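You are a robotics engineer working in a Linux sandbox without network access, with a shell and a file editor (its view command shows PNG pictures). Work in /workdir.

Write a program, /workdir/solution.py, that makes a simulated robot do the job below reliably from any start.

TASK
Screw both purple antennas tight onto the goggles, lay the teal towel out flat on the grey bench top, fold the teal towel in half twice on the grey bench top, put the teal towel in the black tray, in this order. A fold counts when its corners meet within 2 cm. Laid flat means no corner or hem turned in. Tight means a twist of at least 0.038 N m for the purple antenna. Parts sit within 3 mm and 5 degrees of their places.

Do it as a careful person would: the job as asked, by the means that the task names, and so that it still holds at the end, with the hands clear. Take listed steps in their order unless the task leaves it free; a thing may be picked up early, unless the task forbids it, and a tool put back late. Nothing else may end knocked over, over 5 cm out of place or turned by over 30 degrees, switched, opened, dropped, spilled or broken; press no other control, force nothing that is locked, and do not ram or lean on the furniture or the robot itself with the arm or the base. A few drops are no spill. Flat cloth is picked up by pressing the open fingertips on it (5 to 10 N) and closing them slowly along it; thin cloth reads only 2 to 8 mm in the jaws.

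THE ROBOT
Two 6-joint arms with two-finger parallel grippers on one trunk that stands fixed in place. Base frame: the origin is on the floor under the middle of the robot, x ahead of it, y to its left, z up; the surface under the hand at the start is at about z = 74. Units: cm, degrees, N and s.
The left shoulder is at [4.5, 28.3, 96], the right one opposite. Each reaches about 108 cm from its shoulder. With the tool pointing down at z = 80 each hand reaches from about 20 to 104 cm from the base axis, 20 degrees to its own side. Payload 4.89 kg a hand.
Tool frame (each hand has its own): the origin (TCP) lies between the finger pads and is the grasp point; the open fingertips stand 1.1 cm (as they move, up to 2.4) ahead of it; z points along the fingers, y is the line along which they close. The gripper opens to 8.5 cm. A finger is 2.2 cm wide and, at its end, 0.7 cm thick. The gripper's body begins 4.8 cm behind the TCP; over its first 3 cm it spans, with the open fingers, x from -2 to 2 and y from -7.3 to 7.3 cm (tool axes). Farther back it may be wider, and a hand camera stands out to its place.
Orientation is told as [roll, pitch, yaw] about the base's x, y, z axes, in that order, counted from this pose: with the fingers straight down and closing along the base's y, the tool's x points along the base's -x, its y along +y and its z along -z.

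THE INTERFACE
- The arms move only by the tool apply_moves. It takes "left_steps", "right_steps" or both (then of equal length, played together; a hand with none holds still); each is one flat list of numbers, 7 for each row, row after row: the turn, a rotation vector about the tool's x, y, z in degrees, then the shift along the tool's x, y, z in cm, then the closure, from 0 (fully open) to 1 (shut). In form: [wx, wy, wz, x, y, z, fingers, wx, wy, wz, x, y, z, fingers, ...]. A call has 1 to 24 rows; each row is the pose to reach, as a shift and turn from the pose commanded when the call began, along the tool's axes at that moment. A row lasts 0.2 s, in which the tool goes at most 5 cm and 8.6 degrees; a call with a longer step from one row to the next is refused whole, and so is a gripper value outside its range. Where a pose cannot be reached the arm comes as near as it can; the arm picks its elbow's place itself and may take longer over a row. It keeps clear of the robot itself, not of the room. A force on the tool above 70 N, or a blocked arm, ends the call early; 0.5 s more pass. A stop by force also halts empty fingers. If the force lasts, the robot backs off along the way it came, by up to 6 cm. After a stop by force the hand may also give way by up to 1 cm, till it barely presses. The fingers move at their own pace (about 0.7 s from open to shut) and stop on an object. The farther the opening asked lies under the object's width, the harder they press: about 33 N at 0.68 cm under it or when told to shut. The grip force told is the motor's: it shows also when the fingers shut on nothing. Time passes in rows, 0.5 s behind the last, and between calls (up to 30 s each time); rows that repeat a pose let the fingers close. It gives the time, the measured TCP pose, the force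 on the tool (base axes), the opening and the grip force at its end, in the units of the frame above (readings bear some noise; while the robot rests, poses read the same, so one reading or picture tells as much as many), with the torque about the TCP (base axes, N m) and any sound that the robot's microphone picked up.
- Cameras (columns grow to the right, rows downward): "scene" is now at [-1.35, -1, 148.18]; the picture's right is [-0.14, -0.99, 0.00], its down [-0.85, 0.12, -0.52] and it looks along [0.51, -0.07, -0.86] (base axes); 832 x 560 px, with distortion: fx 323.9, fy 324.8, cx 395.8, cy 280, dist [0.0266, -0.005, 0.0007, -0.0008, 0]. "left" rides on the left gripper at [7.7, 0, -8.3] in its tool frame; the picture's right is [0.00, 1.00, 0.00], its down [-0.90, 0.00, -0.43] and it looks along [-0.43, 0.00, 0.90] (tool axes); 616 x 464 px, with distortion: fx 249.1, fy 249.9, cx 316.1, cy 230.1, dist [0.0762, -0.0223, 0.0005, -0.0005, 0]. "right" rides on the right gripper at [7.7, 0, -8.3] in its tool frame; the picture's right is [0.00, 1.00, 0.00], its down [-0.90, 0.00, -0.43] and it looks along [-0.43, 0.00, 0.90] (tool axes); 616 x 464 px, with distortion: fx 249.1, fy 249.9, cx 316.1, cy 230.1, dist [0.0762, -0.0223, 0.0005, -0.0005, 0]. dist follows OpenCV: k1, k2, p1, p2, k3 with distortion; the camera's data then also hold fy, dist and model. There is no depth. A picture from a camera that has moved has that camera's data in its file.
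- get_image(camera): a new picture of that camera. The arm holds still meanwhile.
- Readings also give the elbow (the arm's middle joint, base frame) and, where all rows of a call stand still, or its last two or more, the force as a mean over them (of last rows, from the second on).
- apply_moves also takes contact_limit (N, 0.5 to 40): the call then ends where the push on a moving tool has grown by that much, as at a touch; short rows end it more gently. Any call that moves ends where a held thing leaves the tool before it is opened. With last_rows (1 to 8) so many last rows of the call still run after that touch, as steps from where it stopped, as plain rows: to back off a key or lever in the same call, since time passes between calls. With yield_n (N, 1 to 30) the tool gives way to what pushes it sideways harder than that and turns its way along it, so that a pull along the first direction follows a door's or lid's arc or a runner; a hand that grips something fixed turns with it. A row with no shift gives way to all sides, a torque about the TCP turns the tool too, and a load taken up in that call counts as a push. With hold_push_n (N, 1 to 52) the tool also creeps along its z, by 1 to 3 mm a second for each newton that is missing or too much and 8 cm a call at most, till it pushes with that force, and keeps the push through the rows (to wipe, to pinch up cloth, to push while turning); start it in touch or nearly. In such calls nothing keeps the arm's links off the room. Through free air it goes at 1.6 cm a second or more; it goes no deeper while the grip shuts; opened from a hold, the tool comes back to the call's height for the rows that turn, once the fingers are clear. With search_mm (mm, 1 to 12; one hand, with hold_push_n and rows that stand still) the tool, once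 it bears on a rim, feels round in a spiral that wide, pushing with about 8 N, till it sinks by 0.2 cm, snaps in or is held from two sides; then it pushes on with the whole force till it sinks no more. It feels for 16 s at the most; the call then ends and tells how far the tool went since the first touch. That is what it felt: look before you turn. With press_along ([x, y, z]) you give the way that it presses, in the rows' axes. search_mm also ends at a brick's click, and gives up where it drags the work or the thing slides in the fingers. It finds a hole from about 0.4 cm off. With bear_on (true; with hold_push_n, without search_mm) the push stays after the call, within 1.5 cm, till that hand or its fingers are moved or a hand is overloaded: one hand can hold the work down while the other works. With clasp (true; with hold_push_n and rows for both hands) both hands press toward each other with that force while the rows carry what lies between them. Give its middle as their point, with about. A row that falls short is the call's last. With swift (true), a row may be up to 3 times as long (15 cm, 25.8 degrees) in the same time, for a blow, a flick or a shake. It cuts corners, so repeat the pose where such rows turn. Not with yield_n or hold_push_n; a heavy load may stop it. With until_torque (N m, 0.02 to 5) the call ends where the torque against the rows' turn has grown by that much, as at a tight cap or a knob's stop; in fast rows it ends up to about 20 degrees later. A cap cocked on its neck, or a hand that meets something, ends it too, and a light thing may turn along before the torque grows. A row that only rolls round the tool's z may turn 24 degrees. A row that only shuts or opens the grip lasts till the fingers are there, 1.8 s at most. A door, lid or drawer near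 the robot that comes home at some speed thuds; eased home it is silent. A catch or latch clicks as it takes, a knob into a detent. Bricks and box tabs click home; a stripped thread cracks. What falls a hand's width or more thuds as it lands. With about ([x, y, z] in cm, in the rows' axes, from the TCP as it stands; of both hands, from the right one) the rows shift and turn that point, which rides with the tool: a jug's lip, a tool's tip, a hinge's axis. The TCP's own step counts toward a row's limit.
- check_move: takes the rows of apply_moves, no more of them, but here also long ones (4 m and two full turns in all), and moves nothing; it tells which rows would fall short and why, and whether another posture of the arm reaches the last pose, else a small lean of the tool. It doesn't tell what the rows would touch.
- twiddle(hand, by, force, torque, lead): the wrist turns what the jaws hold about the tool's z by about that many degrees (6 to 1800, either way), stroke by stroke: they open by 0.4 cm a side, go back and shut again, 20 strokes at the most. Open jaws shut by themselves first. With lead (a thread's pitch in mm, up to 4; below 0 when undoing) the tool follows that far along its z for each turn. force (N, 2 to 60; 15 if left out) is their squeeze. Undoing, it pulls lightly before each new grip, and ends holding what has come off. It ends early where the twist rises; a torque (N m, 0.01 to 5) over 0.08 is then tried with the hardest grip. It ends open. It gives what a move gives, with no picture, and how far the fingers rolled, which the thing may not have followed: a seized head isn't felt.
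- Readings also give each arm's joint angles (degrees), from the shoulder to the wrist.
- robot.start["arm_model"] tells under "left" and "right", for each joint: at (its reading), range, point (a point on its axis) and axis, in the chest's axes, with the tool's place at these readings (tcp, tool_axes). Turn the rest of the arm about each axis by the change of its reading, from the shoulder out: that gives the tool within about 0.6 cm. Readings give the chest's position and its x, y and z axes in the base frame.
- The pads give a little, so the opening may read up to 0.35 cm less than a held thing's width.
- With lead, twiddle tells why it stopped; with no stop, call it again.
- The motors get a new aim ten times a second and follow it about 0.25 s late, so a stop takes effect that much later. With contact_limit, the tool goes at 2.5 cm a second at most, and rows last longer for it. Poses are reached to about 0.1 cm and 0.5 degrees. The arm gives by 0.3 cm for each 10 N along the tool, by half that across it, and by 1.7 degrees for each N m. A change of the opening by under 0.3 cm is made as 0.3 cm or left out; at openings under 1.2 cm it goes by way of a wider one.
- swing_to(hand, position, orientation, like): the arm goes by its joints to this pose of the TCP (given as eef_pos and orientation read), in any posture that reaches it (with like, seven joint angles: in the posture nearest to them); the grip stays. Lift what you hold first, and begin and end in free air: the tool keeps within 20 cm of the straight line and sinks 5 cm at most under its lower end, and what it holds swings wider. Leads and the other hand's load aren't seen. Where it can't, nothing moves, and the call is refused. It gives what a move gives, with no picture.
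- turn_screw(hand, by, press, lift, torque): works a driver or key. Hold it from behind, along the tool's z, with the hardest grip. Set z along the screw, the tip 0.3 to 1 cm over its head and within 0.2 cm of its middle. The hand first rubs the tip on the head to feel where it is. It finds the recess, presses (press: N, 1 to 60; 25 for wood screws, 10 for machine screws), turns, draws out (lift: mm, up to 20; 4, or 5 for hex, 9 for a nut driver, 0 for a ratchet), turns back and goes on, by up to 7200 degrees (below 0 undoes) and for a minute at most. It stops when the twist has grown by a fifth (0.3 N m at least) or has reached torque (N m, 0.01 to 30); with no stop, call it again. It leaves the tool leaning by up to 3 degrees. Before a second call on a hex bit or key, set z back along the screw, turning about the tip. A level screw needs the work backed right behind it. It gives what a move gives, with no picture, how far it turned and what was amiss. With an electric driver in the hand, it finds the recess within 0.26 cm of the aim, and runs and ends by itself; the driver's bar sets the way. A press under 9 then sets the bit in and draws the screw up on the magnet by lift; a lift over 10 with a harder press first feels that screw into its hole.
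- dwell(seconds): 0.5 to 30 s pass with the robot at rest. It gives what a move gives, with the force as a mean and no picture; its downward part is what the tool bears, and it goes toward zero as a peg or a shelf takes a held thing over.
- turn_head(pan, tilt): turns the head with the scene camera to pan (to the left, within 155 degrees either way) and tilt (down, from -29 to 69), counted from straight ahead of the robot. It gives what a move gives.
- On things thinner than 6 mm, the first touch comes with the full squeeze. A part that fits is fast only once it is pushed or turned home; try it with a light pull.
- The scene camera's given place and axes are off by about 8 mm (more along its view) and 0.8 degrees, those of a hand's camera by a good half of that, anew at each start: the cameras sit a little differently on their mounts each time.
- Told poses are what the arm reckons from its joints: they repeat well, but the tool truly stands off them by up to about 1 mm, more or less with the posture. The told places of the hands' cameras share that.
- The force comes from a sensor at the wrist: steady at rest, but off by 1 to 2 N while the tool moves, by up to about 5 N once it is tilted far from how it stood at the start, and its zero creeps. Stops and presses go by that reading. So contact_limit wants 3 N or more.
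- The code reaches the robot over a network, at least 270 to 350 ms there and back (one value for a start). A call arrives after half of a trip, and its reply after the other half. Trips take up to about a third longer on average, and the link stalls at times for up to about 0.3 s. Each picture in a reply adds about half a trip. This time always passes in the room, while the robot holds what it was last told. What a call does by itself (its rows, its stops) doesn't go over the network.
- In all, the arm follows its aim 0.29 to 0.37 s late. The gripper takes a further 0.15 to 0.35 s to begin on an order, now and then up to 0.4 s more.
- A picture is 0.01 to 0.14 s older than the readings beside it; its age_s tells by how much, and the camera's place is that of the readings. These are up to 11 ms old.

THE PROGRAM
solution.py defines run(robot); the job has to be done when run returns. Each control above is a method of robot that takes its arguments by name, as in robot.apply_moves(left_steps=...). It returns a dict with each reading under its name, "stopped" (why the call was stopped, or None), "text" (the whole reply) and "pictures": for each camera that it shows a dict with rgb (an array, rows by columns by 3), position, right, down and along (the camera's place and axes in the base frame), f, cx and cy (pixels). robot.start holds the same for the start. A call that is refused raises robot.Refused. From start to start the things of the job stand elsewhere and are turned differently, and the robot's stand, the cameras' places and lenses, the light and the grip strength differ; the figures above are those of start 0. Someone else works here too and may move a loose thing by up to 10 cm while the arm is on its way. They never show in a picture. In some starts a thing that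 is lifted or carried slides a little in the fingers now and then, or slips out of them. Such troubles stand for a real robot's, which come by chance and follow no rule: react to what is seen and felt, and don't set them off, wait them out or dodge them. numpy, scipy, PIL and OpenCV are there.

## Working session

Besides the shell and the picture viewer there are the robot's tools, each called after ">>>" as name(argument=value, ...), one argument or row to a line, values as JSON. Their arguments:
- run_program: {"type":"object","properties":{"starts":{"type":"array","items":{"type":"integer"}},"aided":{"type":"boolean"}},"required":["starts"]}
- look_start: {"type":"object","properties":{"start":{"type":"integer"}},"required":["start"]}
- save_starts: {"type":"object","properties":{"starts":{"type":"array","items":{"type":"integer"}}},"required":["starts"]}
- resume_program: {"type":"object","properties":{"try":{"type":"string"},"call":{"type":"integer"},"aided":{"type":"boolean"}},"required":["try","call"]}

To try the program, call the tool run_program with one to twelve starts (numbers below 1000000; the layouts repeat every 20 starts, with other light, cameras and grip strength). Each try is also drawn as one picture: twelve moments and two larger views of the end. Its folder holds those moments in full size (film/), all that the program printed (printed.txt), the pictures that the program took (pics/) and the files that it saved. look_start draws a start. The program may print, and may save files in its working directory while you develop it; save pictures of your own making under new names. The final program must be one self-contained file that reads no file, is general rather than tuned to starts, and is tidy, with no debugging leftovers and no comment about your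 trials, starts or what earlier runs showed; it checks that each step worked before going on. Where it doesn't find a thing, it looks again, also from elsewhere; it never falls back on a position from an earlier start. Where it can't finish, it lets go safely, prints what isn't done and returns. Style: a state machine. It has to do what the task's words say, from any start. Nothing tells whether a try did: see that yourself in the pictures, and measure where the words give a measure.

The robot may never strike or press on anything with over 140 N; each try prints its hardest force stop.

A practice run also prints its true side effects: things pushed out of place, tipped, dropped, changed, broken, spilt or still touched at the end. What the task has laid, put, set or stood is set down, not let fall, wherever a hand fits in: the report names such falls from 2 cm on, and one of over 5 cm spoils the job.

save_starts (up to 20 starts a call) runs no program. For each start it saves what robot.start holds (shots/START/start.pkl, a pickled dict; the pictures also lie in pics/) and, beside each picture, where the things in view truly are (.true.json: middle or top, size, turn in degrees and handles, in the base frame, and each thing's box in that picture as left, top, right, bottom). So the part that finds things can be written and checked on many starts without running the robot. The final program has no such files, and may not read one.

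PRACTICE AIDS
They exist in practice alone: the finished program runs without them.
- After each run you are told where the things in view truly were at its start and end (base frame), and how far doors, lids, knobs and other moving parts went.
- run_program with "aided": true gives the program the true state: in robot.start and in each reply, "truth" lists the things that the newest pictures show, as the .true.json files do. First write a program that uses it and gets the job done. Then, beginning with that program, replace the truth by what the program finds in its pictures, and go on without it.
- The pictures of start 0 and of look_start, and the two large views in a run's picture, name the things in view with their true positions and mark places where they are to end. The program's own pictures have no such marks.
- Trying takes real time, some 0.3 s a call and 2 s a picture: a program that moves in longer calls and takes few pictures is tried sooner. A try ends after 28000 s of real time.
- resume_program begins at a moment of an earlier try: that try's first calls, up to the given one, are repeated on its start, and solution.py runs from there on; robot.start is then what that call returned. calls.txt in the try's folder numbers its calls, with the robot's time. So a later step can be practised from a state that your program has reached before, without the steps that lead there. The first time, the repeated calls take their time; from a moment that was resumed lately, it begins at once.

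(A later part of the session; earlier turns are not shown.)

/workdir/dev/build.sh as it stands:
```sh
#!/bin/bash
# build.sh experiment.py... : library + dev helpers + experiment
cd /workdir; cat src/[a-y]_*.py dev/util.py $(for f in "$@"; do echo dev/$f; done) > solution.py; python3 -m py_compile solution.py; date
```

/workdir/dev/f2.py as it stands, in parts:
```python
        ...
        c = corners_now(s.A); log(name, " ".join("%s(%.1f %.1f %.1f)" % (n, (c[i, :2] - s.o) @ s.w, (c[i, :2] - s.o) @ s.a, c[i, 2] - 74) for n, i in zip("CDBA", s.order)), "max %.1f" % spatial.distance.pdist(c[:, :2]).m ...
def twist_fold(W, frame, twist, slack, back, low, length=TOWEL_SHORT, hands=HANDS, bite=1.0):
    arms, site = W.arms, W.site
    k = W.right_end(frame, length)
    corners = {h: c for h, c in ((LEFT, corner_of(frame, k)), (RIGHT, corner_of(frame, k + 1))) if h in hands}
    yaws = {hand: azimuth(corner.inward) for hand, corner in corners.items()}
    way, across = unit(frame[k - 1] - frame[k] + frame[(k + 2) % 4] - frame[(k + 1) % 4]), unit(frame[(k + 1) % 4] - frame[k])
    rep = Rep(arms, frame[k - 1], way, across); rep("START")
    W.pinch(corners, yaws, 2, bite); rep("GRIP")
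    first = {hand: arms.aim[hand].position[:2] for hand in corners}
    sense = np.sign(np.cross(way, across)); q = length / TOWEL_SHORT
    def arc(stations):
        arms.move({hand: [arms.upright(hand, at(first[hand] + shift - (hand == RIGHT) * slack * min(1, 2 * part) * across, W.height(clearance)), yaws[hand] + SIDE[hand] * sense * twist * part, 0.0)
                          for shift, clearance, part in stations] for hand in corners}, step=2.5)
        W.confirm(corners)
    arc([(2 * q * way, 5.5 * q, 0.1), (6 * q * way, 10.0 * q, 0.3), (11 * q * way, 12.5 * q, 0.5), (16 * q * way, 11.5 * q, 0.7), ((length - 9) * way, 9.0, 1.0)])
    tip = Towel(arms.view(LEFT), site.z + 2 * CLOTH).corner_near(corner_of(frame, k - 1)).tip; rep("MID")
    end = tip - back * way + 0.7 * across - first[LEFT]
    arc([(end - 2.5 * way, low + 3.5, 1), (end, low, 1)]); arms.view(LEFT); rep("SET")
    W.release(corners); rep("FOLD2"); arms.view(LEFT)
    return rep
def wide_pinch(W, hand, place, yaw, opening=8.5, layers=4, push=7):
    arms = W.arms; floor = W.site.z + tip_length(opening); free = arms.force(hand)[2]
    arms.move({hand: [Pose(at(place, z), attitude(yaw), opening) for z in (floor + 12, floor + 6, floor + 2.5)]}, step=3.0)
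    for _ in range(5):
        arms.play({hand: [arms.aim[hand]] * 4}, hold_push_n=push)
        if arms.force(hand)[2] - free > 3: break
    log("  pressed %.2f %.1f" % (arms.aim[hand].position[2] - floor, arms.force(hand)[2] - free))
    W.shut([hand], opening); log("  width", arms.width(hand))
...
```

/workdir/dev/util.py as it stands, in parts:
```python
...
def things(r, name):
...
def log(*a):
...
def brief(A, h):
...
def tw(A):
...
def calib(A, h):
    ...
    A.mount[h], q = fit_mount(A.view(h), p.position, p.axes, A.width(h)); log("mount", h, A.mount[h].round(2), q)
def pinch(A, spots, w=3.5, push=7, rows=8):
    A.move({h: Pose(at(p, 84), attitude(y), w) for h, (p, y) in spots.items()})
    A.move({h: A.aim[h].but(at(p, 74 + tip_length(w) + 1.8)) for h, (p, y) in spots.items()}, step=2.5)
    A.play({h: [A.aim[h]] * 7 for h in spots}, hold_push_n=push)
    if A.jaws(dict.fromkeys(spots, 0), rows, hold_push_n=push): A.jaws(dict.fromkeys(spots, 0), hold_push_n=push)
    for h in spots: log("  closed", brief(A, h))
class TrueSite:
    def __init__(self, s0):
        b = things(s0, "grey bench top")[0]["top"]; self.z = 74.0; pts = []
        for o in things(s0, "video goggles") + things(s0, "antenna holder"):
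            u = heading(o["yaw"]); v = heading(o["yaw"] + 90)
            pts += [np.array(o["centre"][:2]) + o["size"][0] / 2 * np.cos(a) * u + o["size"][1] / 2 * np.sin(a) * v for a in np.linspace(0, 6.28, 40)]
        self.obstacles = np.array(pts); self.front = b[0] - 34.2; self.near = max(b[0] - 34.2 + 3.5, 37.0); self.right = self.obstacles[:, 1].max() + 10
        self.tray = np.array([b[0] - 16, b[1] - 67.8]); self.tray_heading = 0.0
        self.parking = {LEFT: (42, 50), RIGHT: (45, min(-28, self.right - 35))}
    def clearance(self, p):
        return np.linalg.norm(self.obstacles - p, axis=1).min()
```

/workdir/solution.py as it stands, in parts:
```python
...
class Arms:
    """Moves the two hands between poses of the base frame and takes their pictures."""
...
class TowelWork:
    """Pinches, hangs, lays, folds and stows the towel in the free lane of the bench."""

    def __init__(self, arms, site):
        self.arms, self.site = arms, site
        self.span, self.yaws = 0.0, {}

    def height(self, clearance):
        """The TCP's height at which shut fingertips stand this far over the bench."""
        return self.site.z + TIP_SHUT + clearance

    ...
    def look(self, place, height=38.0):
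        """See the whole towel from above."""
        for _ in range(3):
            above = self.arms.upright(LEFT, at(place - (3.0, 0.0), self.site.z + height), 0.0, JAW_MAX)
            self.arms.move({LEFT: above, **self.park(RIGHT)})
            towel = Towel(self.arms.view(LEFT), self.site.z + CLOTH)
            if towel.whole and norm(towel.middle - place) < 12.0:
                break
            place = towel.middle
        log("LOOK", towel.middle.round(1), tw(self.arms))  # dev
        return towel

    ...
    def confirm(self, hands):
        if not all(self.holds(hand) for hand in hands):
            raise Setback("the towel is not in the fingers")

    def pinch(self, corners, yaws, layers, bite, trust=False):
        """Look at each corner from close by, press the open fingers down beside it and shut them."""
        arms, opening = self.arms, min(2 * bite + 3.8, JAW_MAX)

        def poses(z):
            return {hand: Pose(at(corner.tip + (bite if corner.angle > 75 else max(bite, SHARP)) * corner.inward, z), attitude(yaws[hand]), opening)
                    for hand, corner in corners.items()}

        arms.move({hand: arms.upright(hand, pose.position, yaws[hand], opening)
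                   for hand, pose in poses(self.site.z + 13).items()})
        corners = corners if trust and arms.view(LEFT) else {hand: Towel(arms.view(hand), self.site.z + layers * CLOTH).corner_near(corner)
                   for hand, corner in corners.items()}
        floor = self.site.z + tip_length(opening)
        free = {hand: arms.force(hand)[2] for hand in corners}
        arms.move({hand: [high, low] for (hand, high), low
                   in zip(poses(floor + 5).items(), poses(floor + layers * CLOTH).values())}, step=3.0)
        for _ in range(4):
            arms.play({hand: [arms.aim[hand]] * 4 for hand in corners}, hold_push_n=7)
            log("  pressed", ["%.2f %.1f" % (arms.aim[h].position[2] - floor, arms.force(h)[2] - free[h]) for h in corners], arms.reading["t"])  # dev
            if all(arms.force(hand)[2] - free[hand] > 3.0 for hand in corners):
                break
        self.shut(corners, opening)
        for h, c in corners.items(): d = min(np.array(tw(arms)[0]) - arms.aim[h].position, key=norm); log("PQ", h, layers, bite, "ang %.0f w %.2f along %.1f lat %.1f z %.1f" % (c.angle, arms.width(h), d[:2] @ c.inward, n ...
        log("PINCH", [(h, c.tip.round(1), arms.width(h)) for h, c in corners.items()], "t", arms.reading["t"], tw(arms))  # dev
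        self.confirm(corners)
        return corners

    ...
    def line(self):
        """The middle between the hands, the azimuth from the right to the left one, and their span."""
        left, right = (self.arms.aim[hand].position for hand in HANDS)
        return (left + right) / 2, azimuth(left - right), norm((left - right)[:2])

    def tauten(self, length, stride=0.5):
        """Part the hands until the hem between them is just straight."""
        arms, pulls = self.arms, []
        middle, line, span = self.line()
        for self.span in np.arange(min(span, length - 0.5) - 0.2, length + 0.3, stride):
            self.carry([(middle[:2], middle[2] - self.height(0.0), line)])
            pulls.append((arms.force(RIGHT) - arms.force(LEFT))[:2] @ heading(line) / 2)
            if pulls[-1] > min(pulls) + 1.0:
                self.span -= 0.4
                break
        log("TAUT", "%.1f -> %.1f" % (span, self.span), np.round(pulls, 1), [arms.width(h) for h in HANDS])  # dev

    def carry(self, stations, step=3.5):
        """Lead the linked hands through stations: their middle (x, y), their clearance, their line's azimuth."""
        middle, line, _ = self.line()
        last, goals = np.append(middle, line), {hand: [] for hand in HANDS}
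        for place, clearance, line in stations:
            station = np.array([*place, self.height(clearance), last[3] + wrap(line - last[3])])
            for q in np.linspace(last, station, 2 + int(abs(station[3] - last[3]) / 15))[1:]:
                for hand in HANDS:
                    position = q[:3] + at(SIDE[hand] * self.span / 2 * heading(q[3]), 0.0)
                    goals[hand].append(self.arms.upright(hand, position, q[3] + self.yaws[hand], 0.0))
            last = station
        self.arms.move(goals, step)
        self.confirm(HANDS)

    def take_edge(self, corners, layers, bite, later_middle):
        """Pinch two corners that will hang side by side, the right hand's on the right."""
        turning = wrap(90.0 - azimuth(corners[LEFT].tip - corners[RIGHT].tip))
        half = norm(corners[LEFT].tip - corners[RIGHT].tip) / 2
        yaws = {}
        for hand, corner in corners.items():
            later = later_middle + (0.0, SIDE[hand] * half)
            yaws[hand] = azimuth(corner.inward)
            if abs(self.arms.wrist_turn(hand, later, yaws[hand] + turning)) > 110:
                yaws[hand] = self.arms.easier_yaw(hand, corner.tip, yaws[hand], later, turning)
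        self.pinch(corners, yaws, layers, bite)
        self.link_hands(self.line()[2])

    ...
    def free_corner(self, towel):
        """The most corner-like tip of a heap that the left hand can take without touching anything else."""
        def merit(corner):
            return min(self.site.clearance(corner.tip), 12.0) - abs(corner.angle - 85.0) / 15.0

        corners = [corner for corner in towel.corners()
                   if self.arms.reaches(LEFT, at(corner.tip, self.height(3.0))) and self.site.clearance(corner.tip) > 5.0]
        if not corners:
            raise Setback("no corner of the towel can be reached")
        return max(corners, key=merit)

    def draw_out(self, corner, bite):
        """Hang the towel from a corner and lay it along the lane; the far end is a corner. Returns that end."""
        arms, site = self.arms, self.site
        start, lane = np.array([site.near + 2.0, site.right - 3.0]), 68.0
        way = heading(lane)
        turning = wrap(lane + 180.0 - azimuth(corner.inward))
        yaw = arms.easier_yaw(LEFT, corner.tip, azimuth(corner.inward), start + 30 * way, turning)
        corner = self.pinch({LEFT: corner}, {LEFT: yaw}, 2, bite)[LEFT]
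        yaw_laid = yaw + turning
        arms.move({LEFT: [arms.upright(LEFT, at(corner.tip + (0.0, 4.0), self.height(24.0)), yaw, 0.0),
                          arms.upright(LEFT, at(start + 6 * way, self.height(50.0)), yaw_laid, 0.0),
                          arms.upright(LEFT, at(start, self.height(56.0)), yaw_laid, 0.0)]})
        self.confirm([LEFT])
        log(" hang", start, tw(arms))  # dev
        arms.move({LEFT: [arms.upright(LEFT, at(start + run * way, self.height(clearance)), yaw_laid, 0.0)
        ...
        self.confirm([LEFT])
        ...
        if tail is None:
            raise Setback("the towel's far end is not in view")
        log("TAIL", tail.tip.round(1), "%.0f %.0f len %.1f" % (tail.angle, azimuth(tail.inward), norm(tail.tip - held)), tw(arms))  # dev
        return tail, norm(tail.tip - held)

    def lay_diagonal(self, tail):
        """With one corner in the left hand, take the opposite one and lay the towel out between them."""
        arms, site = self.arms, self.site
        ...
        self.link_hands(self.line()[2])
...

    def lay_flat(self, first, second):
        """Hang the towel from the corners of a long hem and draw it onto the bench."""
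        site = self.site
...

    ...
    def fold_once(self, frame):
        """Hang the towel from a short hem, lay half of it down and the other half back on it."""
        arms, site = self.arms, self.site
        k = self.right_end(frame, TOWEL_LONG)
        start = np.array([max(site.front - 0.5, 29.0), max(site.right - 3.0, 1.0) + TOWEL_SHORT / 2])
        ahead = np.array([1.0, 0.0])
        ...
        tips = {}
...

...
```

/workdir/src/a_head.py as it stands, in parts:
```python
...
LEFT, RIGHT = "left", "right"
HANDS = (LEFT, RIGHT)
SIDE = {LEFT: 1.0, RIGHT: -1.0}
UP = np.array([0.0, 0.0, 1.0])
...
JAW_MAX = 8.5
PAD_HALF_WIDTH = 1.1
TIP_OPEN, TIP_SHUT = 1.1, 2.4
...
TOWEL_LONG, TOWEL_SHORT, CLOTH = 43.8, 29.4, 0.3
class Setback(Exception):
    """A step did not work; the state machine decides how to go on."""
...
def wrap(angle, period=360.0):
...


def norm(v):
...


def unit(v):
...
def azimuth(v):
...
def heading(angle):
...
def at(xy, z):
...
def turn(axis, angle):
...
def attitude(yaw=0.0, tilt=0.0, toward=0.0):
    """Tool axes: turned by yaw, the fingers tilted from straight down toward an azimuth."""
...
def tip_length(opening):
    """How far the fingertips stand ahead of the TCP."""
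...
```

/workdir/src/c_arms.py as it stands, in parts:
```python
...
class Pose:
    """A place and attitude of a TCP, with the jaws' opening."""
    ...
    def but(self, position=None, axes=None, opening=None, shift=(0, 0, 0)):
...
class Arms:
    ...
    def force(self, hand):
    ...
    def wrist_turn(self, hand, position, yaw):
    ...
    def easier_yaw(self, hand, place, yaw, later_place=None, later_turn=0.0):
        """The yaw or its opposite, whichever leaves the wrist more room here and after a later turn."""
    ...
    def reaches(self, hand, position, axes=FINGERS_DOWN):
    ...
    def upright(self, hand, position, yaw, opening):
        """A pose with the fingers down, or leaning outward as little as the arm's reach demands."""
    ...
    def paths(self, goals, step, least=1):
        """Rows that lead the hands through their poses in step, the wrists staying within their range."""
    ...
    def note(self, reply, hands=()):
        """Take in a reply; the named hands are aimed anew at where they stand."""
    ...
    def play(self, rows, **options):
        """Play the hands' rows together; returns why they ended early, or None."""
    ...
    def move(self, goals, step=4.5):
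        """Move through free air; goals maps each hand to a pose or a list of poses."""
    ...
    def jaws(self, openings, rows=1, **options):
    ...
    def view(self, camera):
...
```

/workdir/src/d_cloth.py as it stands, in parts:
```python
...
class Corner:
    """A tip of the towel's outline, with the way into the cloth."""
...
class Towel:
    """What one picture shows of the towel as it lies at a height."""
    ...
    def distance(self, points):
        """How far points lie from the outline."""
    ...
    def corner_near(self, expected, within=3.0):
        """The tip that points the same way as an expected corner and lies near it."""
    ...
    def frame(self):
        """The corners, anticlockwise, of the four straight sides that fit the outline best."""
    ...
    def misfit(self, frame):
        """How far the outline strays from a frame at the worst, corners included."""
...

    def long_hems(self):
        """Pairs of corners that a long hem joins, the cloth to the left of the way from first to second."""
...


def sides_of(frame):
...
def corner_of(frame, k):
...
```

```bash
cd /workdir; cat > src/g_towel.py <<'E'


# ---------------------------------------------------------------- handling the towel

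def fingertips_at(spot, axes, opening, order=None):
    """The pose whose lowest fingertip edge stands at a spot; order is the opening asked, if another."""
    edge = -PAD_HALF_WIDTH * np.sign(axes[2, 0]) * (abs(axes[2, 0]) > 0.1)
    return Pose(spot - axes @ (edge, 0.0, tip_length(opening)), axes, opening if order is None else order)


class TowelWork:
    """Pinches, hangs, lays, folds and stows the towel in the free lane of the bench."""

    FOLD_X = 50.0   # Nearer than this, a leaning hand's arm meets the trunk.

    def __init__(self, arms, site):
        self.arms, self.site = arms, site
        self.span, self.yaws = 0.0, {}

    def height(self, clearance):
        """The TCP's height at which shut fingertips stand this far over the bench."""
        return self.site.z + TIP_SHUT + clearance

    def shut_at(self, hand, place, clearance, yaw):
        return self.arms.upright(hand, at(place, self.height(clearance)), yaw, 0.0)

    def park(self, hand):
        return {hand: Pose(at(self.site.parking[hand], self.site.z + 30), attitude(), JAW_MAX)}

    def look(self, place, height=38.0, hand=LEFT):
        """See the whole towel from above."""
        for _ in range(3):
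            above = self.arms.upright(hand, at(place - (3.0, 0.0), self.site.z + height), 0.0, JAW_MAX)
            self.arms.move({hand: above, **self.park(RIGHT if hand == LEFT else LEFT)})
            towel = Towel(self.arms.view(hand), self.site.z + CLOTH)
            if towel.whole and norm(towel.middle - place) < 12.0:
                break
            place = towel.middle
        log("LOOK", towel.middle.round(1), tw(self.arms))  # dev
        return towel

    def holds(self, hand):
        return self.arms.aim[hand].opening < 0.1 < self.arms.width(hand)

    def confirm(self, hands):
        if not all(self.holds(hand) for hand in hands):
            raise Setback("the towel is not in the fingers")

    # Pinching.

    def press(self, places, axes, opening, thickness, push=6.5):
        """Set the open fingertips down at these places till they bear; returns the spots they then aim at."""
        arms = self.arms
        spots = {hand: at(place, self.site.z + thickness) for hand, place in places.items()}

        def descend(rise):
            rows = arms.paths({hand: fingertips_at(spots[hand] + rise * UP, axes[hand], opening) for hand in spots}, 3.0)
            if arms.play({hand: poses + poses[-1:] * 2 for hand, poses in rows.items()}):
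                raise Setback("the fingers met something on their way down")
            return {hand: arms.force(hand)[2] for hand in spots}

        arms.move({hand: fingertips_at(spots[hand] + 9.0 * UP, axes[hand], opening) for hand in spots})
        free = descend(4.0)
        for _ in range(8):
            lacking = {hand: push - force + free[hand] for hand, force in descend(0.0).items()}
            log("  press", ["%.2f %.1f" % (spots[h][2] - 74, push - lacking[h]) for h in spots])  # dev
            if all(-3.5 < lack < 1.8 for lack in lacking.values()):
                return spots
            for hand, lack in lacking.items():
                spots[hand] = spots[hand] - np.clip(0.05 * lack, -1.0, 0.4) * UP
        raise Setback("the fingers found no footing")

    def gather(self, spots, axes, opening):
        """Shut the pressed fingers slowly, drawing back as they lengthen, and lift what they have gathered."""
        arms = self.arms
        for _ in range(4):
            widths = [*np.arange(max(map(arms.width, spots)) - 0.45, 1.2, -0.45), *[0.0] * 5]
            rolls = [0.1 * (-1) ** k for k in range(len(widths) - 1)] + [0.0]
            if not arms.play({hand: [fingertips_at(spot, axes[hand] @ turn(UP, roll), before, width)
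                                     for before, width, roll in zip([opening] + widths, widths, rolls)]
                              for hand, spot in spots.items()}):
                break
        for _ in range(3):
            if not arms.play({hand: [arms.aim[hand].but(shift=rise * UP, opening=0.0) for rise in (1.0, 2.5)]
                              for hand in spots}):
                break
        arms.note(arms.reading, list(spots))

    def pinch(self, corners, yaws, layers, bite, leans=None):
        """Look at each corner from close by and pinch it up; a hand that misses tries again."""
        arms, corners, leans = self.arms, dict(corners), leans or {}
        opening = min(2 * bite + 3.8, JAW_MAX)
        for attempt in range(3):
            hands = [hand for hand in corners if not self.holds(hand)]
            if not hands:
                break
            if attempt:
                self.release(hands)
            arms.move({hand: arms.upright(hand, at(corners[hand].tip + corners[hand].inward, self.site.z + 13),
                                          yaws[hand], opening) for hand in hands})
            places, axes = {}, {}
            for hand in hands:
                corner = Towel(arms.view(hand), self.site.z + layers * CLOTH).corner_near(corners[hand], 4.0)
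                depth = bite + 0.3 * (corner.angle < 75) + 0.2 * (hand in leans) + 0.5 * attempt
                corners[hand], places[hand] = corner, corner.tip + depth * corner.inward
                axes[hand] = attitude(yaws[hand], leans.get(hand, 0.0), yaws[hand])
            self.gather(self.press(places, axes, opening, (layers - 1) * CLOTH), axes, opening)
            for h in hands: c = corners[h]; d = min(np.array(tw(arms)[0]) - arms.aim[h].position, key=norm); log("PQ", h, attempt, layers, bite, "ang %.0f w %.2f along %.1f lat %.1f z %.1f" % (c.angle, arms.width(h), d[:2] @ c.inward, np.cross(c.inward, d[:2]), d[2]), "t", arms.reading["t"])  # dev
        self.confirm(corners)
        return corners

    def release(self, hands):
        self.arms.jaws(dict.fromkeys(hands, 4.5), rows=3)
        self.arms.move({hand: self.arms.aim[hand].but(shift=12 * UP) for hand in hands})

    # Carrying with both hands.

    def link_hands(self):
        """From now on both hands keep their span and turn with the line between them."""
        _, line, self.span = self.line()
        self.yaws = {hand: self.arms.yaw(hand) - line for hand in HANDS}

    def line(self):
        """The middle between the hands, the azimuth from the right to the left one, and their span."""
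        left, right = (self.arms.aim[hand].position for hand in HANDS)
        return (left + right) / 2, azimuth(left - right), norm((left - right)[:2])

    def tauten(self, length, stride=0.5):
        """Part the hands until the hem between them is just straight."""
        arms, pulls = self.arms, []
        middle, line, span = self.line()
        for self.span in np.arange(min(span, length - 0.5) - 0.2, length + 0.3, stride):
            self.carry([(middle[:2], middle[2] - self.height(0.0), line)])
            pulls.append((arms.force(RIGHT) - arms.force(LEFT))[:2] @ heading(line) / 2)
            if pulls[-1] > min(pulls) + 1.0:
                self.span -= 0.4
                break
        log("TAUT", "%.1f -> %.1f" % (span, self.span), np.round(pulls, 1), [arms.width(h) for h in HANDS])  # dev

    def carry(self, stations, step=3.5):
        """Lead the linked hands through stations: their middle (x, y), their clearance, their line's azimuth."""
        middle, line, _ = self.line()
        last, goals = np.append(middle, line), {hand: [] for hand in HANDS}
        for place, clearance, line in stations:
            station = np.array([*place, self.height(clearance), last[3] + wrap(line - last[3])])
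            for q in np.linspace(last, station, 2 + int(abs(station[3] - last[3]) / 15))[1:]:
                for hand in HANDS:
                    position = q[:3] + at(SIDE[hand] * self.span / 2 * heading(q[3]), 0.0)
                    goals[hand].append(self.arms.upright(hand, position, q[3] + self.yaws[hand], 0.0))
            last = station
        self.arms.move(goals, step)
        self.confirm(HANDS)

    def take_edge(self, corners, later_middle):
        """Pinch two corners that will hang side by side, the right hand's on the right."""
        turning = wrap(90.0 - azimuth(corners[LEFT].tip - corners[RIGHT].tip))
        half = norm(corners[LEFT].tip - corners[RIGHT].tip) / 2
        yaws = {}
        for hand, corner in corners.items():
            later = later_middle + (0.0, SIDE[hand] * half)
            yaws[hand] = azimuth(corner.inward)
            if abs(self.arms.wrist_turn(hand, later, yaws[hand] + turning)) > 110:
                yaws[hand] = self.arms.easier_yaw(hand, corner.tip, yaws[hand], later, turning)
        self.pinch(corners, yaws, 1, 0.6)
        self.link_hands()

    # Spreading.

    def free_corner(self, towel):
        """The most corner-like tip of a heap that the left hand can take without touching anything else."""
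        def merit(corner):
            return min(self.site.clearance(corner.tip), 12.0) - abs(corner.angle - 85.0) / 15.0

        corners = [corner for corner in towel.corners()
                   if self.arms.reaches(LEFT, at(corner.tip, self.height(3.0))) and self.site.clearance(corner.tip) > 5.0]
        if not corners:
            raise Setback("no corner of the towel can be reached")
        return max(corners, key=merit)

    def draw_out(self, corner, layers, bite):
        """Hang the towel from a corner and lay it along the lane; returns its far end and how far off that is."""
        arms, site = self.arms, self.site
        start, lane = np.array([site.near + 2.0, site.right - 3.0]), 68.0
        way = heading(lane)
        turning = wrap(lane + 180.0 - azimuth(corner.inward))
        yaw = arms.easier_yaw(LEFT, corner.tip, azimuth(corner.inward), start + 30 * way, turning)
        corner = self.pinch({LEFT: corner}, {LEFT: yaw}, layers, bite)[LEFT]
        arms.move({LEFT: [self.shut_at(LEFT, corner.tip + (0.0, 4.0), 24.0, yaw),
                          self.shut_at(LEFT, start + 6 * way, 50.0, yaw + turning),
                          self.shut_at(LEFT, start, 56.0, yaw + turning)]})
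        self.confirm([LEFT])
        arms.move({LEFT: [self.shut_at(LEFT, start + run * way, clearance, yaw + turning)
                          for run, clearance in ((16.0, 49.0), (32.0, 37.0), (62.0, 7.0), (68.0, 2.0))]}, step=4.0)
        self.confirm([LEFT])
        arms.move({RIGHT: arms.upright(RIGHT, at(start + 18 * way, site.z + 24.0), lane, JAW_MAX)})
        towel, held = Towel(arms.view(RIGHT), site.z + CLOTH), arms.aim[LEFT].position[:2]
        tail = max(towel.corners(), key=lambda c: norm(c.tip - held), default=None)
        if tail is None:
            raise Setback("the towel's far end is not in view")
        log("TAIL", tail.tip.round(1), "%.0f %.0f len %.1f" % (tail.angle, azimuth(tail.inward), norm(tail.tip - held)), tw(arms))  # dev
        return tail, norm(tail.tip - held)

    def lay_diagonal(self, tail):
        """With one corner in the left hand, take the opposite one and lay the towel out between them."""
        arms, site = self.arms, self.site
        self.pinch({RIGHT: tail}, {RIGHT: azimuth(tail.inward)}, 1, 0.8)
        self.link_hands()
        end = np.array([site.near + 1.0, site.right])
        line = next((line for line in range(90, 55, -5)
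                     if arms.reaches(RIGHT, at(end + (TOWEL_SHORT + 1) * heading(line - 56), self.height(2.0)))), 60)
        middle, back = end + 25 * heading(line), heading(line - 90)
        self.carry([(middle + 16 * back, 27.0, line), (middle + 32 * back, 25.0, line)], step=4.5)
        self.tauten(np.hypot(TOWEL_LONG, TOWEL_SHORT) - 1.5, 1.2)
        self.carry([(middle + run * back, clearance, line) for run, clearance in ((25, 19), (6, 4), (0, 0.7))])
        self.release(HANDS)

    def open_heap(self, towel):
        """Work from any tip of a heap to two opposite corners, and lay the towel out between those."""
        corner = self.free_corner(towel)
        for attempt in range(3):
            if attempt:
                self.release([LEFT])
                self.arms.move(self.park(RIGHT))
            corner, length = self.draw_out(corner, *((1, 0.8) if attempt else (2, 1.5)))
            if length > (45.0 if attempt else 48.0):
                break
        self.lay_diagonal(corner)

    def lay_flat(self, first, second):
        """Hang the towel from the corners of a long hem and draw it onto the bench."""
        site = self.site
        outward = first.tip[1] < second.tip[1]
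        corners = {RIGHT: first, LEFT: second} if outward else {LEFT: first, RIGHT: second}
        way = np.array([1.0 if outward else -1.0, 0.0])
        end = np.array([site.near, site.right]) + (TOWEL_SHORT if outward else 1.0, TOWEL_LONG / 2)
        start = end - (TOWEL_SHORT + 9) * way
        self.take_edge(corners, start)
        middle, line, _ = self.line()
        self.carry([(middle[:2], 12.0, line), (start + 8 * way, TOWEL_SHORT + 6, 90), (start, TOWEL_SHORT + 2, 90)], 4.5)
        self.tauten(TOWEL_LONG)
        self.carry([(start + 12 * way, TOWEL_SHORT - 4, 90), (end - 5 * way, 4.0, 90), (end, 0.5, 90)], step=3.0)
        self.release(HANDS)

    # Folding.

    def fold_once(self, frame):
        """Hang the towel from a short hem, lay half of it down and the other half back on it.

        Returns the two corners that lie below.
        """
        arms, site = self.arms, self.site
        k = right_end(frame, TOWEL_LONG)
        start = np.array([np.clip(site.back - 52.0, site.front - 0.5, self.FOLD_X - 8.5),
                          max(site.right - 3.0, 1.0) + TOWEL_SHORT / 2])
        ahead = np.array([1.0, 0.0])
        self.take_edge({LEFT: corner_of(frame, k), RIGHT: corner_of(frame, k + 1)}, start)
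        middle, line, _ = self.line()
        self.carry([(middle[:2] + 3 * heading(line - 90), 14.0, line), (start + 6 * ahead, TOWEL_LONG + 4, 90),
                    (start, TOWEL_LONG + 2, 90)], step=4.5)
        self.tauten(TOWEL_SHORT)
        self.carry([(start + run * ahead, clearance, 90)
                    for run, clearance in ((6, TOWEL_LONG - 6), (28, 23), (42, 17), (24, 12), (18, 8.5))])
        tips = {}
        for hand in HANDS:
            expected = Corner(start + (9.0, SIDE[hand] * TOWEL_SHORT / 2), (1.0, -SIDE[hand]))
            tips[hand] = Towel(arms.view(hand), site.z + CLOTH).corner_near(expected, 9.0).tip
        log("UNDER", tips, tw(arms))  # dev
        line = azimuth(tips[LEFT] - tips[RIGHT])
        end, back = tips[LEFT] + (P["delta"] - self.span / 2) * heading(line), heading(line - 90)
        self.carry([(end + 4 * back, 5.0, line), (end + back, 2.1, line), (end - 0.2 * back, 0.6, line)], step=1.5)
        self.release(HANDS)
        return tips

    def slide(self, middle, shift):
        """Shift the folded towel under the fingertips of both hands."""
        arms = self.arms
        self.press({hand: middle + (0.0, 10.0 * SIDE[hand]) for hand in HANDS}, dict.fromkeys(HANDS, attitude()),
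                   6.0, 3 * CLOTH, push=4.5)
        arms.move({hand: arms.aim[hand].but(shift=at(shift, 0.0)) for hand in HANDS}, step=1.5)
        arms.move({hand: arms.aim[hand].but(shift=12 * UP) for hand in HANDS})

    def fold_again(self, frame):
        """Turn the right-hand half of the folded towel over onto the other; returns where the four corners meet.

        The left hand holds the two loose corners and rolls over with them, so that they land flat.
        """
        arms, site = self.arms, self.site
        k = right_end(frame, TOWEL_SHORT)
        goal, way = frame[k - 1], unit(frame[k - 1] - frame[k] + frame[(k + 2) % 4] - frame[(k + 1) % 4])
        across = heading(azimuth(way) - 90.0)
        corners = {LEFT: corner_of(frame, k), RIGHT: corner_of(frame, k + 1)}
        yaws = {hand: azimuth(corner.inward) for hand, corner in corners.items()}
        self.rep = rep = Rep(arms, goal, way, across); rep("START")  # dev
        corner = self.pinch(corners, yaws, 2, 1.0, leans={LEFT: 35.0})[LEFT]
        rep("GRIP")  # dev
        held, crease, inward = arms.aim[LEFT], arms.aim[RIGHT].position[:2], unit(across - way)
        grip = held.axes.T @ (at(corner.tip + 0.4 * corner.inward, site.z + 2.5 + CLOTH) - held.position)
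        roll = Rotation.from_matrix(attitude(azimuth(-inward), 55.0, azimuth(inward)) @ held.axes.T).as_rotvec()

        def loose(run, inset, rise, share=1.0):
            axes = Rotation.from_rotvec(share * roll).as_matrix() @ held.axes
            place = corner.tip + run / TOWEL_SHORT * (goal - corner.tip) + inset * across
            return Pose(at(place, site.z + rise) - axes @ grip, axes, 0.0)

        def creased(run, clearance):
            return self.shut_at(RIGHT, crease + run * way - P["slack"] * min(1, run / 14) * across, clearance, yaws[RIGHT])

        e, r = P["arc"], P["rarc"]
        arms.move({LEFT: [loose(2, 0.4, 6, 0.2), loose(6, 0.6, 10.5, 0.45), loose(11, 0.9, 13.3, 0.7),
                          loose(16, 1.3, 13.5 + e, 0.9), loose(21 + 0.5 * e, 1.8, 12 + 0.8 * e), loose(25 + 0.8 * e, 2.2, 8.8 + 0.6 * e)],
                   RIGHT: [creased(*station) for station in ((2, 5.5), (6, 10), (11, 12.5), (16, 12 + r), (20 + 0.5 * r, 10 + 0.8 * r), (22 + r, 7 + 0.5 * r))]},
                  step=2.5)
        self.confirm(HANDS)
        rep("MID")  # dev
        arms.move({LEFT: loose(25.8, 2.3, 7.3), RIGHT: creased(22.2, 4.0)}, step=2.0)
        self.release([RIGHT])
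        arms.move({LEFT: loose(TOWEL_SHORT - 2.3, 2.3, 4.8)}, step=1.5)
        self.confirm([LEFT])
        rep("SET")  # dev
        arms.jaws({LEFT: 7.0}, rows=4)
        arms.move({LEFT: [arms.aim[LEFT].but(shift=at(-3 * inward, rise)) for rise in (3.0, 12.0)]})
        rep("FOLD2")  # dev
        return goal

    # Stowing.

    def stow(self, frame, open_corner):
        """Pinch a ridge through all layers beside the four corners, carry the towel by it and draw it into the tray."""
        arms, site = self.arms, self.site
        k = int(np.argmin(np.linalg.norm(frame - open_corner, axis=1)))
        short_side, long_side = sorted((frame[(k + 1) % 4] - frame[k], frame[k - 1] - frame[k]), key=norm)
        grip = frame[k] + 2.0 * unit(long_side) + (1.8 + JAW_MAX / 2) * unit(short_side)
        turning, length = wrap(site.tray_heading + 180.0 - azimuth(long_side)), norm(long_side)
        end = site.tray + turn(UP, turning)[:2, :2] @ (grip - frame.mean(axis=0))
        trail = heading(site.tray_heading + 180.0)
        start = end + (length - 6.0) * trail
        yaw = arms.easier_yaw(RIGHT, grip, azimuth(long_side), end, turning)
        arms.move(self.park(LEFT))
        axes = {RIGHT: attitude(yaw)}
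        self.gather(self.press({RIGHT: grip}, axes, JAW_MAX, 5 * CLOTH), axes, JAW_MAX)
        log("  width", arms.width(RIGHT)); self.rep("SGRIP")  # dev
        self.confirm([RIGHT])
        arms.move({RIGHT: [self.shut_at(RIGHT, grip + 0.3 * long_side, 0.6 * length, yaw),
                           self.shut_at(RIGHT, grip + 0.5 * long_side, length + 12, yaw),
                           self.shut_at(RIGHT, start, length + 12, yaw + turning),
                           self.shut_at(RIGHT, start, length + 1, yaw + turning)]}, step=3.5)
        self.confirm([RIGHT])
        arms.move({RIGHT: [self.shut_at(RIGHT, place, clearance, yaw + turning) for place, clearance
                           in ((start - 6 * trail, length - 7), (end + 3 * trail, 4.5), (end, 2.0))]}, step=2.5)
        self.rep.o, self.rep.w, self.rep.a = site.tray, -trail, heading(site.tray_heading + 90); self.rep("STOWED")  # dev
        widths = [*np.arange(1.3, JAW_MAX, 0.6), JAW_MAX, JAW_MAX]
        arms.play({RIGHT: [fingertips_at(at(end, site.z + 1.4), attitude(yaw + turning), before, width)
                           for before, width in zip([0.0, 0.0] + widths, widths)]})
        arms.move({RIGHT: arms.aim[RIGHT].but(shift=14 * UP)})
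        self.rep("FREE")  # dev
E
cat >> src/d_cloth.py <<'E'


def right_end(frame, length):
    """The index of the frame's corner that begins its right-hand end, an end between sides of this length."""
    ends = [k for k in range(4) if abs(sides_of(frame)[k - 1] - length) < 3.5]
    return min(ends, key=lambda k: frame[k, 1] + frame[(k + 1) % 4, 1])
E
tail -12 src/d_cloth.py; grep -h "STATE" runs/018_start*/log.txt | cut -c1-140 | head -70
```

```text
def sides_of(frame):
    return np.linalg.norm(np.roll(frame, -1, axis=0) - frame, axis=1)


def corner_of(frame, k):
    return Corner(frame[k % 4], unit(frame[(k + 1) % 4] - frame[k % 4]) + unit(frame[(k - 1) % 4] - frame[k % 4]))


def right_end(frame, length):
    """The index of the frame's corner that begins its right-hand end, an end between sides of this length."""
    ends = [k for k in range(4) if abs(sides_of(frame)[k - 1] - length) < 3.5]
    return min(ends, key=lambda k: frame[k, 1] + frame[(k + 1) % 4, 1])
STATE 0 t 8 sides [24.4 15.8 20.1 27.9] misfit 4.3 creased 88.3 area 405 []
STATE 0 t 62 sides [11.9 37.9 16.9 38.8] misfit 4.8 creased 16.8 area 497 []
STATE 0 t 8 sides [24.5 19.8 18.9  9.4] misfit 3.1 creased 27.1 area 298 []
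STATE 0 t 102 sides [24.1 24.4 22.7 47.9] misfit 3.5 creased 30.7 area 727 [0.93, 0.25]
STATE 0 t 142 sides [30.3 39.2 26.4 44.1] misfit 4.2 creased 10.4 area 1174 [0.45, 0.4]
STATE 0 t 156 sides [30.3 39.2 26.4 44.1] misfit 4.2 creased 10.3 area 1174 [0.42, 0.35]
STATE 0 t 7 sides [16.3 15.4 18.2 26.8] misfit 4.4 creased 75.7 area 320 []
STATE 0 t 64 sides [25.9 39.9 19.1 52.6] misfit 13.0 creased 49.9 area 749 [1.0]
STATE 0 t 103 sides [30.  41.2 28.7 43.5] misfit 1.5 creased 0.2 area 1245 [1.0, 0.75]
STATE 0 t 126 sides [29.  42.6 28.8 41.7] misfit 0.9 creased 0.2 area 1226 [1.0, 1.0]
STATE 0 t 163 sides [29.5 41.9 29.3 43.6] misfit 0.9 creased 0.2 area 1258 [1.0, 1.0]
STATE 1 t 207 sides [30.4 22.  29.7 21.7] misfit 0.8 creased 0.1 area 659 []
STATE 2 t 258 sides [19.4 20.9 23.2 18.4] misfit 3.4 creased 15.2 area 406 []
STATE 0 t 8 sides [21.2 15.2 16.1 25.5] misfit 4.2 creased 91.2 area 321 []
STATE 0 t 67 sides [19.6 31.8 28.8 53.3] misfit 12.2 creased 32.0 area 709 [1.0, 0.28]
STATE 0 t 106 sides [42.4 27.9 41.6 29.8] misfit 2.3 creased 2.0 area 1201 [1.0]
STATE 0 t 144 sides [43.6 29.6 41.9 28.9] misfit 1.0 creased 0.0 area 1249 [1.0, 0.8]
STATE 1 t 188 sides [22.4 29.9 20.6 30. ] misfit 1.6 creased 9.1 area 646 []
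STATE 2 t 245 sides [15.2 22.8 17.  21.1] misfit 1.0 creased 0.2 area 346 []
STATE 0 t 7 sides [15.8 17.4 14.2 26.6] misfit 2.4 creased 63.5 area 307 []
STATE 0 t 101 sides [52.3 26.5 20.1 26.2] misfit 3.7 creased 41.9 area 751 [1.0, 0.28]
STATE 0 t 144 sides [29.2 41.7 29.1 43.4] misfit 1.3 creased 0.0 area 1241 [1.0, 0.68]
STATE 0 t 175 sides [41.5 29.6 43.5 29.5] misfit 1.1 creased 0.0 area 1254 [1.0, 1.0]
STATE 1 t 218 sides [22.2 30.  21.  29.5] misfit 1.1 creased 0.0 area 644 []
STATE 2 t 272 sides [16.7 22.5 14.9 20.3] misfit 3.0 creased 8.1 area 324 []
STATE 0 t 7 sides [17.1 16.4 16.5 25.9] misfit 5.2 creased 58.3 area 300 []
STATE 0 t 66 sides [26.7 38.4 18.9 52.3] misfit 12.4 creased 42.2 area 747 [1.0]
STATE 0 t 103 sides [29.8 41.  28.6 43.7] misfit 1.4 creased 0.0 area 1234 [1.0, 0.7]
STATE 0 t 139 sides [29.3 40.4 29.5 43.5] misfit 1.3 creased 0.8 area 1229 [1.0, 0.45]
STATE 1 t 185 sides [21.8 29.7 21.7 30. ] misfit 0.9 creased 0.0 area 653 []
STATE 2 t 241 sides [16.8 23.4 15.2 19.4] misfit 1.8 creased 4.0 area 329 []
STATE 0 t 7 sides [25.8 19.5 17.7 12.6] misfit 3.9 creased 54.2 area 305 []
STATE 0 t 105 sides [25.6 18.1 24.1 51. ] misfit 6.3 creased 46.9 area 542 []
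STATE 0 t 205 sides [26.6 33.9 19.5 51.9] misfit 12.0 creased 40.5 area 712 [1.0, 0.3]
STATE 0 t 243 sides [29.9 41.4 28.5 43.6] misfit 1.3 creased 0.0 area 1237 [1.0, 0.62]
STATE 0 t 8 sides [24.1 22.1 20.  11.9] misfit 4.6 creased 33.5 area 328 []
STATE 0 t 65 sides [51.7 25.7 37.9 18.1] misfit 11.4 creased 25.7 area 731 [1.0, 0.45]
STATE 0 t 102 sides [43.3 28.5 41.5 30.1] misfit 2.7 creased 0.3 area 1229 [1.0, 0.15]
STATE 0 t 139 sides [43.4 28.5 40.8 29.5] misfit 1.3 creased 0.1 area 1216 [1.0, 0.47]
STATE 1 t 184 sides [22.4 30.  20.  29.5] misfit 2.4 creased 15.9 area 629 []
STATE 2 t 235 sides [21.4  3.7 28.2 20.3] misfit 6.9 creased 17.2 area 290 []
STATE 0 t 7 sides [24.2 18.9 21.6 12.2] misfit 5.0 creased 44.3 area 318 []
STATE 0 t 99 sides [20.7 34.8 24.8 49.8] misfit 13.0 creased 29.7 area 707 [0.8, 0.78]
STATE 0 t 133 sides [58.6 50.3  7.6 31.2] misfit 5.2 creased 94.1 area 636 [1.0]
STATE 0 t 168 sides [ 8.6 41.2 28.8 49.9] misfit 6.5 creased 12.6 area 662 [0.97]
STATE 0 t 202 sides [51.2  6.3 40.8 29.9] misfit 4.3 creased 74.4 area 669 [0.93]
STATE 0 t 238 sides [51.6  5.5 40.8 30.3] misfit 3.6 creased 70.4 area 679 [0.9]
STATE 0 t 8 sides [23.3 17.9 20.8  9. ] misfit 3.0 creased 22.2 area 290 []
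STATE 0 t 66 sides [52.5 25.3 37.3 19.2] misfit 12.3 creased 28.9 area 722 [1.0, 0.28]
STATE 0 t 109 sides [29.8 41.6 29.3 43.8] misfit 1.2 creased 0.0 area 1259 [1.0, 1.0]
STATE 0 t 144 sides [42.  29.5 43.7 29.6] misfit 1.0 creased 0.0 area 1264 [1.0, 1.0]
STATE 1 t 189 sides [22.1 29.8 21.2 29.9] misfit 0.5 creased 0.0 area 650 []
STATE 2 t 242 sides [24.6 16.7 20.2 19.7] misfit 2.1 creased 7.1 area 401 []
STATE 0 t 8 sides [18.2 21.3  9.5 24.9] misfit 2.2 creased 43.1 area 306 []
STATE 0 t 66 sides [28.1 38.9 19.8 54.1] misfit 13.9 creased 41.1 area 762 [1.0]
STATE 0 t 105 sides [29.6 42.1 29.4 43.7] misfit 1.0 creased 0.0 area 1267 [1.0, 1.0]
STATE 1 t 148 sides [22.  29.8 21.6 29.5] misfit 0.8 creased 0.0 area 650 []
STATE 2 t 199 sides [23.3 16.4 19.6 14.9] misfit 1.4 creased 7.5 area 325 []
STATE 0 t 7 sides [16.8 17.2 14.2 25.4] misfit 3.0 creased 72.8 area 303 []
STATE 0 t 65 sides [25.1 39.8 19.3 52. ] misfit 12.9 creased 39.6 area 744 [1.0]
STATE 0 t 104 sides [29.9 41.6 28.9 43.3] misfit 1.3 creased 0.1 area 1247 [1.0, 0.6]
STATE 0 t 128 sides [29.8 42.5 28.8 43.2] misfit 1.2 creased 0.1 area 1258 [1.0, 1.0]
STATE 1 t 171 sides [21.8 29.5 21.7 30.1] misfit 0.7 creased 0.0 area 652 []
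STATE 2 t 222 sides [24.4 16.  18.8 13.1] misfit 1.8 creased 16.9 area 304 []
```

```bash
cd /workdir; python3 - <<'E'
import re
p='src/d_cloth.py'; s=open(p).read()
s=s.replace('''    def long_hems(self):''','''    def lies_as(self, short, long, slack):
        """Whether the outline is that of a smooth rectangle of this size."""
        frame = self.frame()
        sides = np.sort(sides_of(frame))
        return bool(np.all(np.abs(sides - (short, short, long, long)) < 2 * slack) and self.misfit(frame) < slack)

    def lies_flat(self):
        return (self.lies_as(TOWEL_SHORT, TOWEL_LONG, 1.4) and self.area > 0.95 * TOWEL_SHORT * TOWEL_LONG
                and self.creased(self.frame()) < 2.0)

    def soundest_hem(self):
        """Of a nearly open towel, the corners of the long side that is least cut short."""
        frame = self.frame()
        corners = [corner_of(frame, k) for k in range(4)]
        for corner in corners:
            corner.tip = self.ring[np.argmin(self.ring @ corner.inward)]
        gaps = np.maximum(self.distance(frame), 1.3)
        k = min(range(4), key=lambda k: max(gaps[k], gaps[(k + 1) % 4])
                + 0.5 * abs(norm(corners[k].tip - corners[(k + 1) % 4].tip) - TOWEL_LONG))
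        return corners[k], corners[(k + 1) % 4]

    def long_hems(self):''')
open(p,'w').write(s)
p='dev/util.py'; s=open(p).read()
s=s.replace("self.front = b[0] - 34.2;","self.front = b[0] - 34.2; self.back = b[0] + 34.2;")
s=s[:s.index("def pinch(A")]+s[s.index("class TrueSite"):]
f=open('dev/f2.py').read(); s+=f[:f.index("def twist_fold(")]
open(p,'w').write(s)
E
cat > dev/e19.py <<'E'
def recover(A, W):
    hs = [h for h in HANDS if W.holds(h)]
    if hs: A.play(A.paths({h: A.upright(h, at(A.aim[h].position, 79), A.yaw(h), 0) for h in hs}, 3))
    A.jaws(dict.fromkeys(HANDS, 5)); A.play(A.paths({h: A.aim[h].but(at(A.aim[h].position, max(95, A.aim[h].position[2]))) for h in HANDS}, 4))
def run(robot):
    global P
    A = Arms(robot); s0 = robot.start
    gg = things(s0, "video goggles")[0]["centre"]; VAR = int(abs(gg[0] * 10 + gg[1] * 10)) % 12
    P = dict(delta=0.6, slack=(0.0, 0.8)[VAR % 2], arc=(0.3, 1.3)[VAR // 2 % 2], rarc=(0, 1.0, 2.0)[VAR // 4])
    site = TrueSite(s0); W = TowelWork(A, site); log("variant", VAR, P, site.near, site.right)
    calib(A, LEFT); calib(A, RIGHT)
    place = np.array(things(s0, "teal towel")[0]["centre"][:2]); stage = 0; lays = 0; fails = 0; by_hem = False
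    for it in range(12):
        try:
            if A.reading["t"] > 280 and stage == 0: print("slow"); return
            t = W.look(place); f = t.frame(); place = np.array([site.near + 15, site.right + 22])
            log("STATE", stage, "t %.0f" % A.reading["t"], "sides", sides_of(f).round(1), "misfit %.1f creased %.1f area %.0f" % (t.misfit(f), t.creased(f), t.area), [round(h[0], 2) for h in t.long_hems()])
            if stage == 1:
                if f[:, 0].min() < W.FOLD_X - 1.5:
                    W.slide(f.mean(axis=0), np.array([W.FOLD_X + 0.5 - f[:, 0].min(), 0])); place = t.middle + (4, 0); continue
                oc = W.fold_again(f); stage = 2; place = oc + (10, -7); continue
            if stage == 2:
                W.stow(f, oc); t = W.look(site.tray, 28, RIGHT); f = t.frame(); log("END", sides_of(f).round(1), (f - site.tray).round(1).tolist(), A.reading["t"]); print("done", VAR); return
            if t.lies_flat() or (lays >= 3 and t.area > 1200): W.fold_once(f); stage = 1; place = np.array([60, site.right + 12]); continue
            if t.area > 1100: W.lay_flat(*t.soundest_hem()); lays += 1; by_hem = False; continue
            hems = [h for h in t.long_hems() if h[0] > 0.6]
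            if hems and not by_hem:
                best = max(hems, key=lambda h: h[0] - 0.01 * (abs(h[1].angle - 90) + abs(h[2].angle - 90)))
                W.lay_flat(best[1], best[2]); lays += 1; by_hem = True; continue
            by_hem = False; W.open_heap(t)
        except Setback as e:
            log("SETBACK", e, brief(A, LEFT), brief(A, RIGHT)); A.view("scene"); fails += 1
            if fails > 1 or stage: print("setback", stage, str(e)[:40]); return
            recover(A, W)
E
dev/build.sh e19.py; python3 -m pyflakes solution.py
```

```text
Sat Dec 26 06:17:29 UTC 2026
python3.13: No module named pyflakes
```

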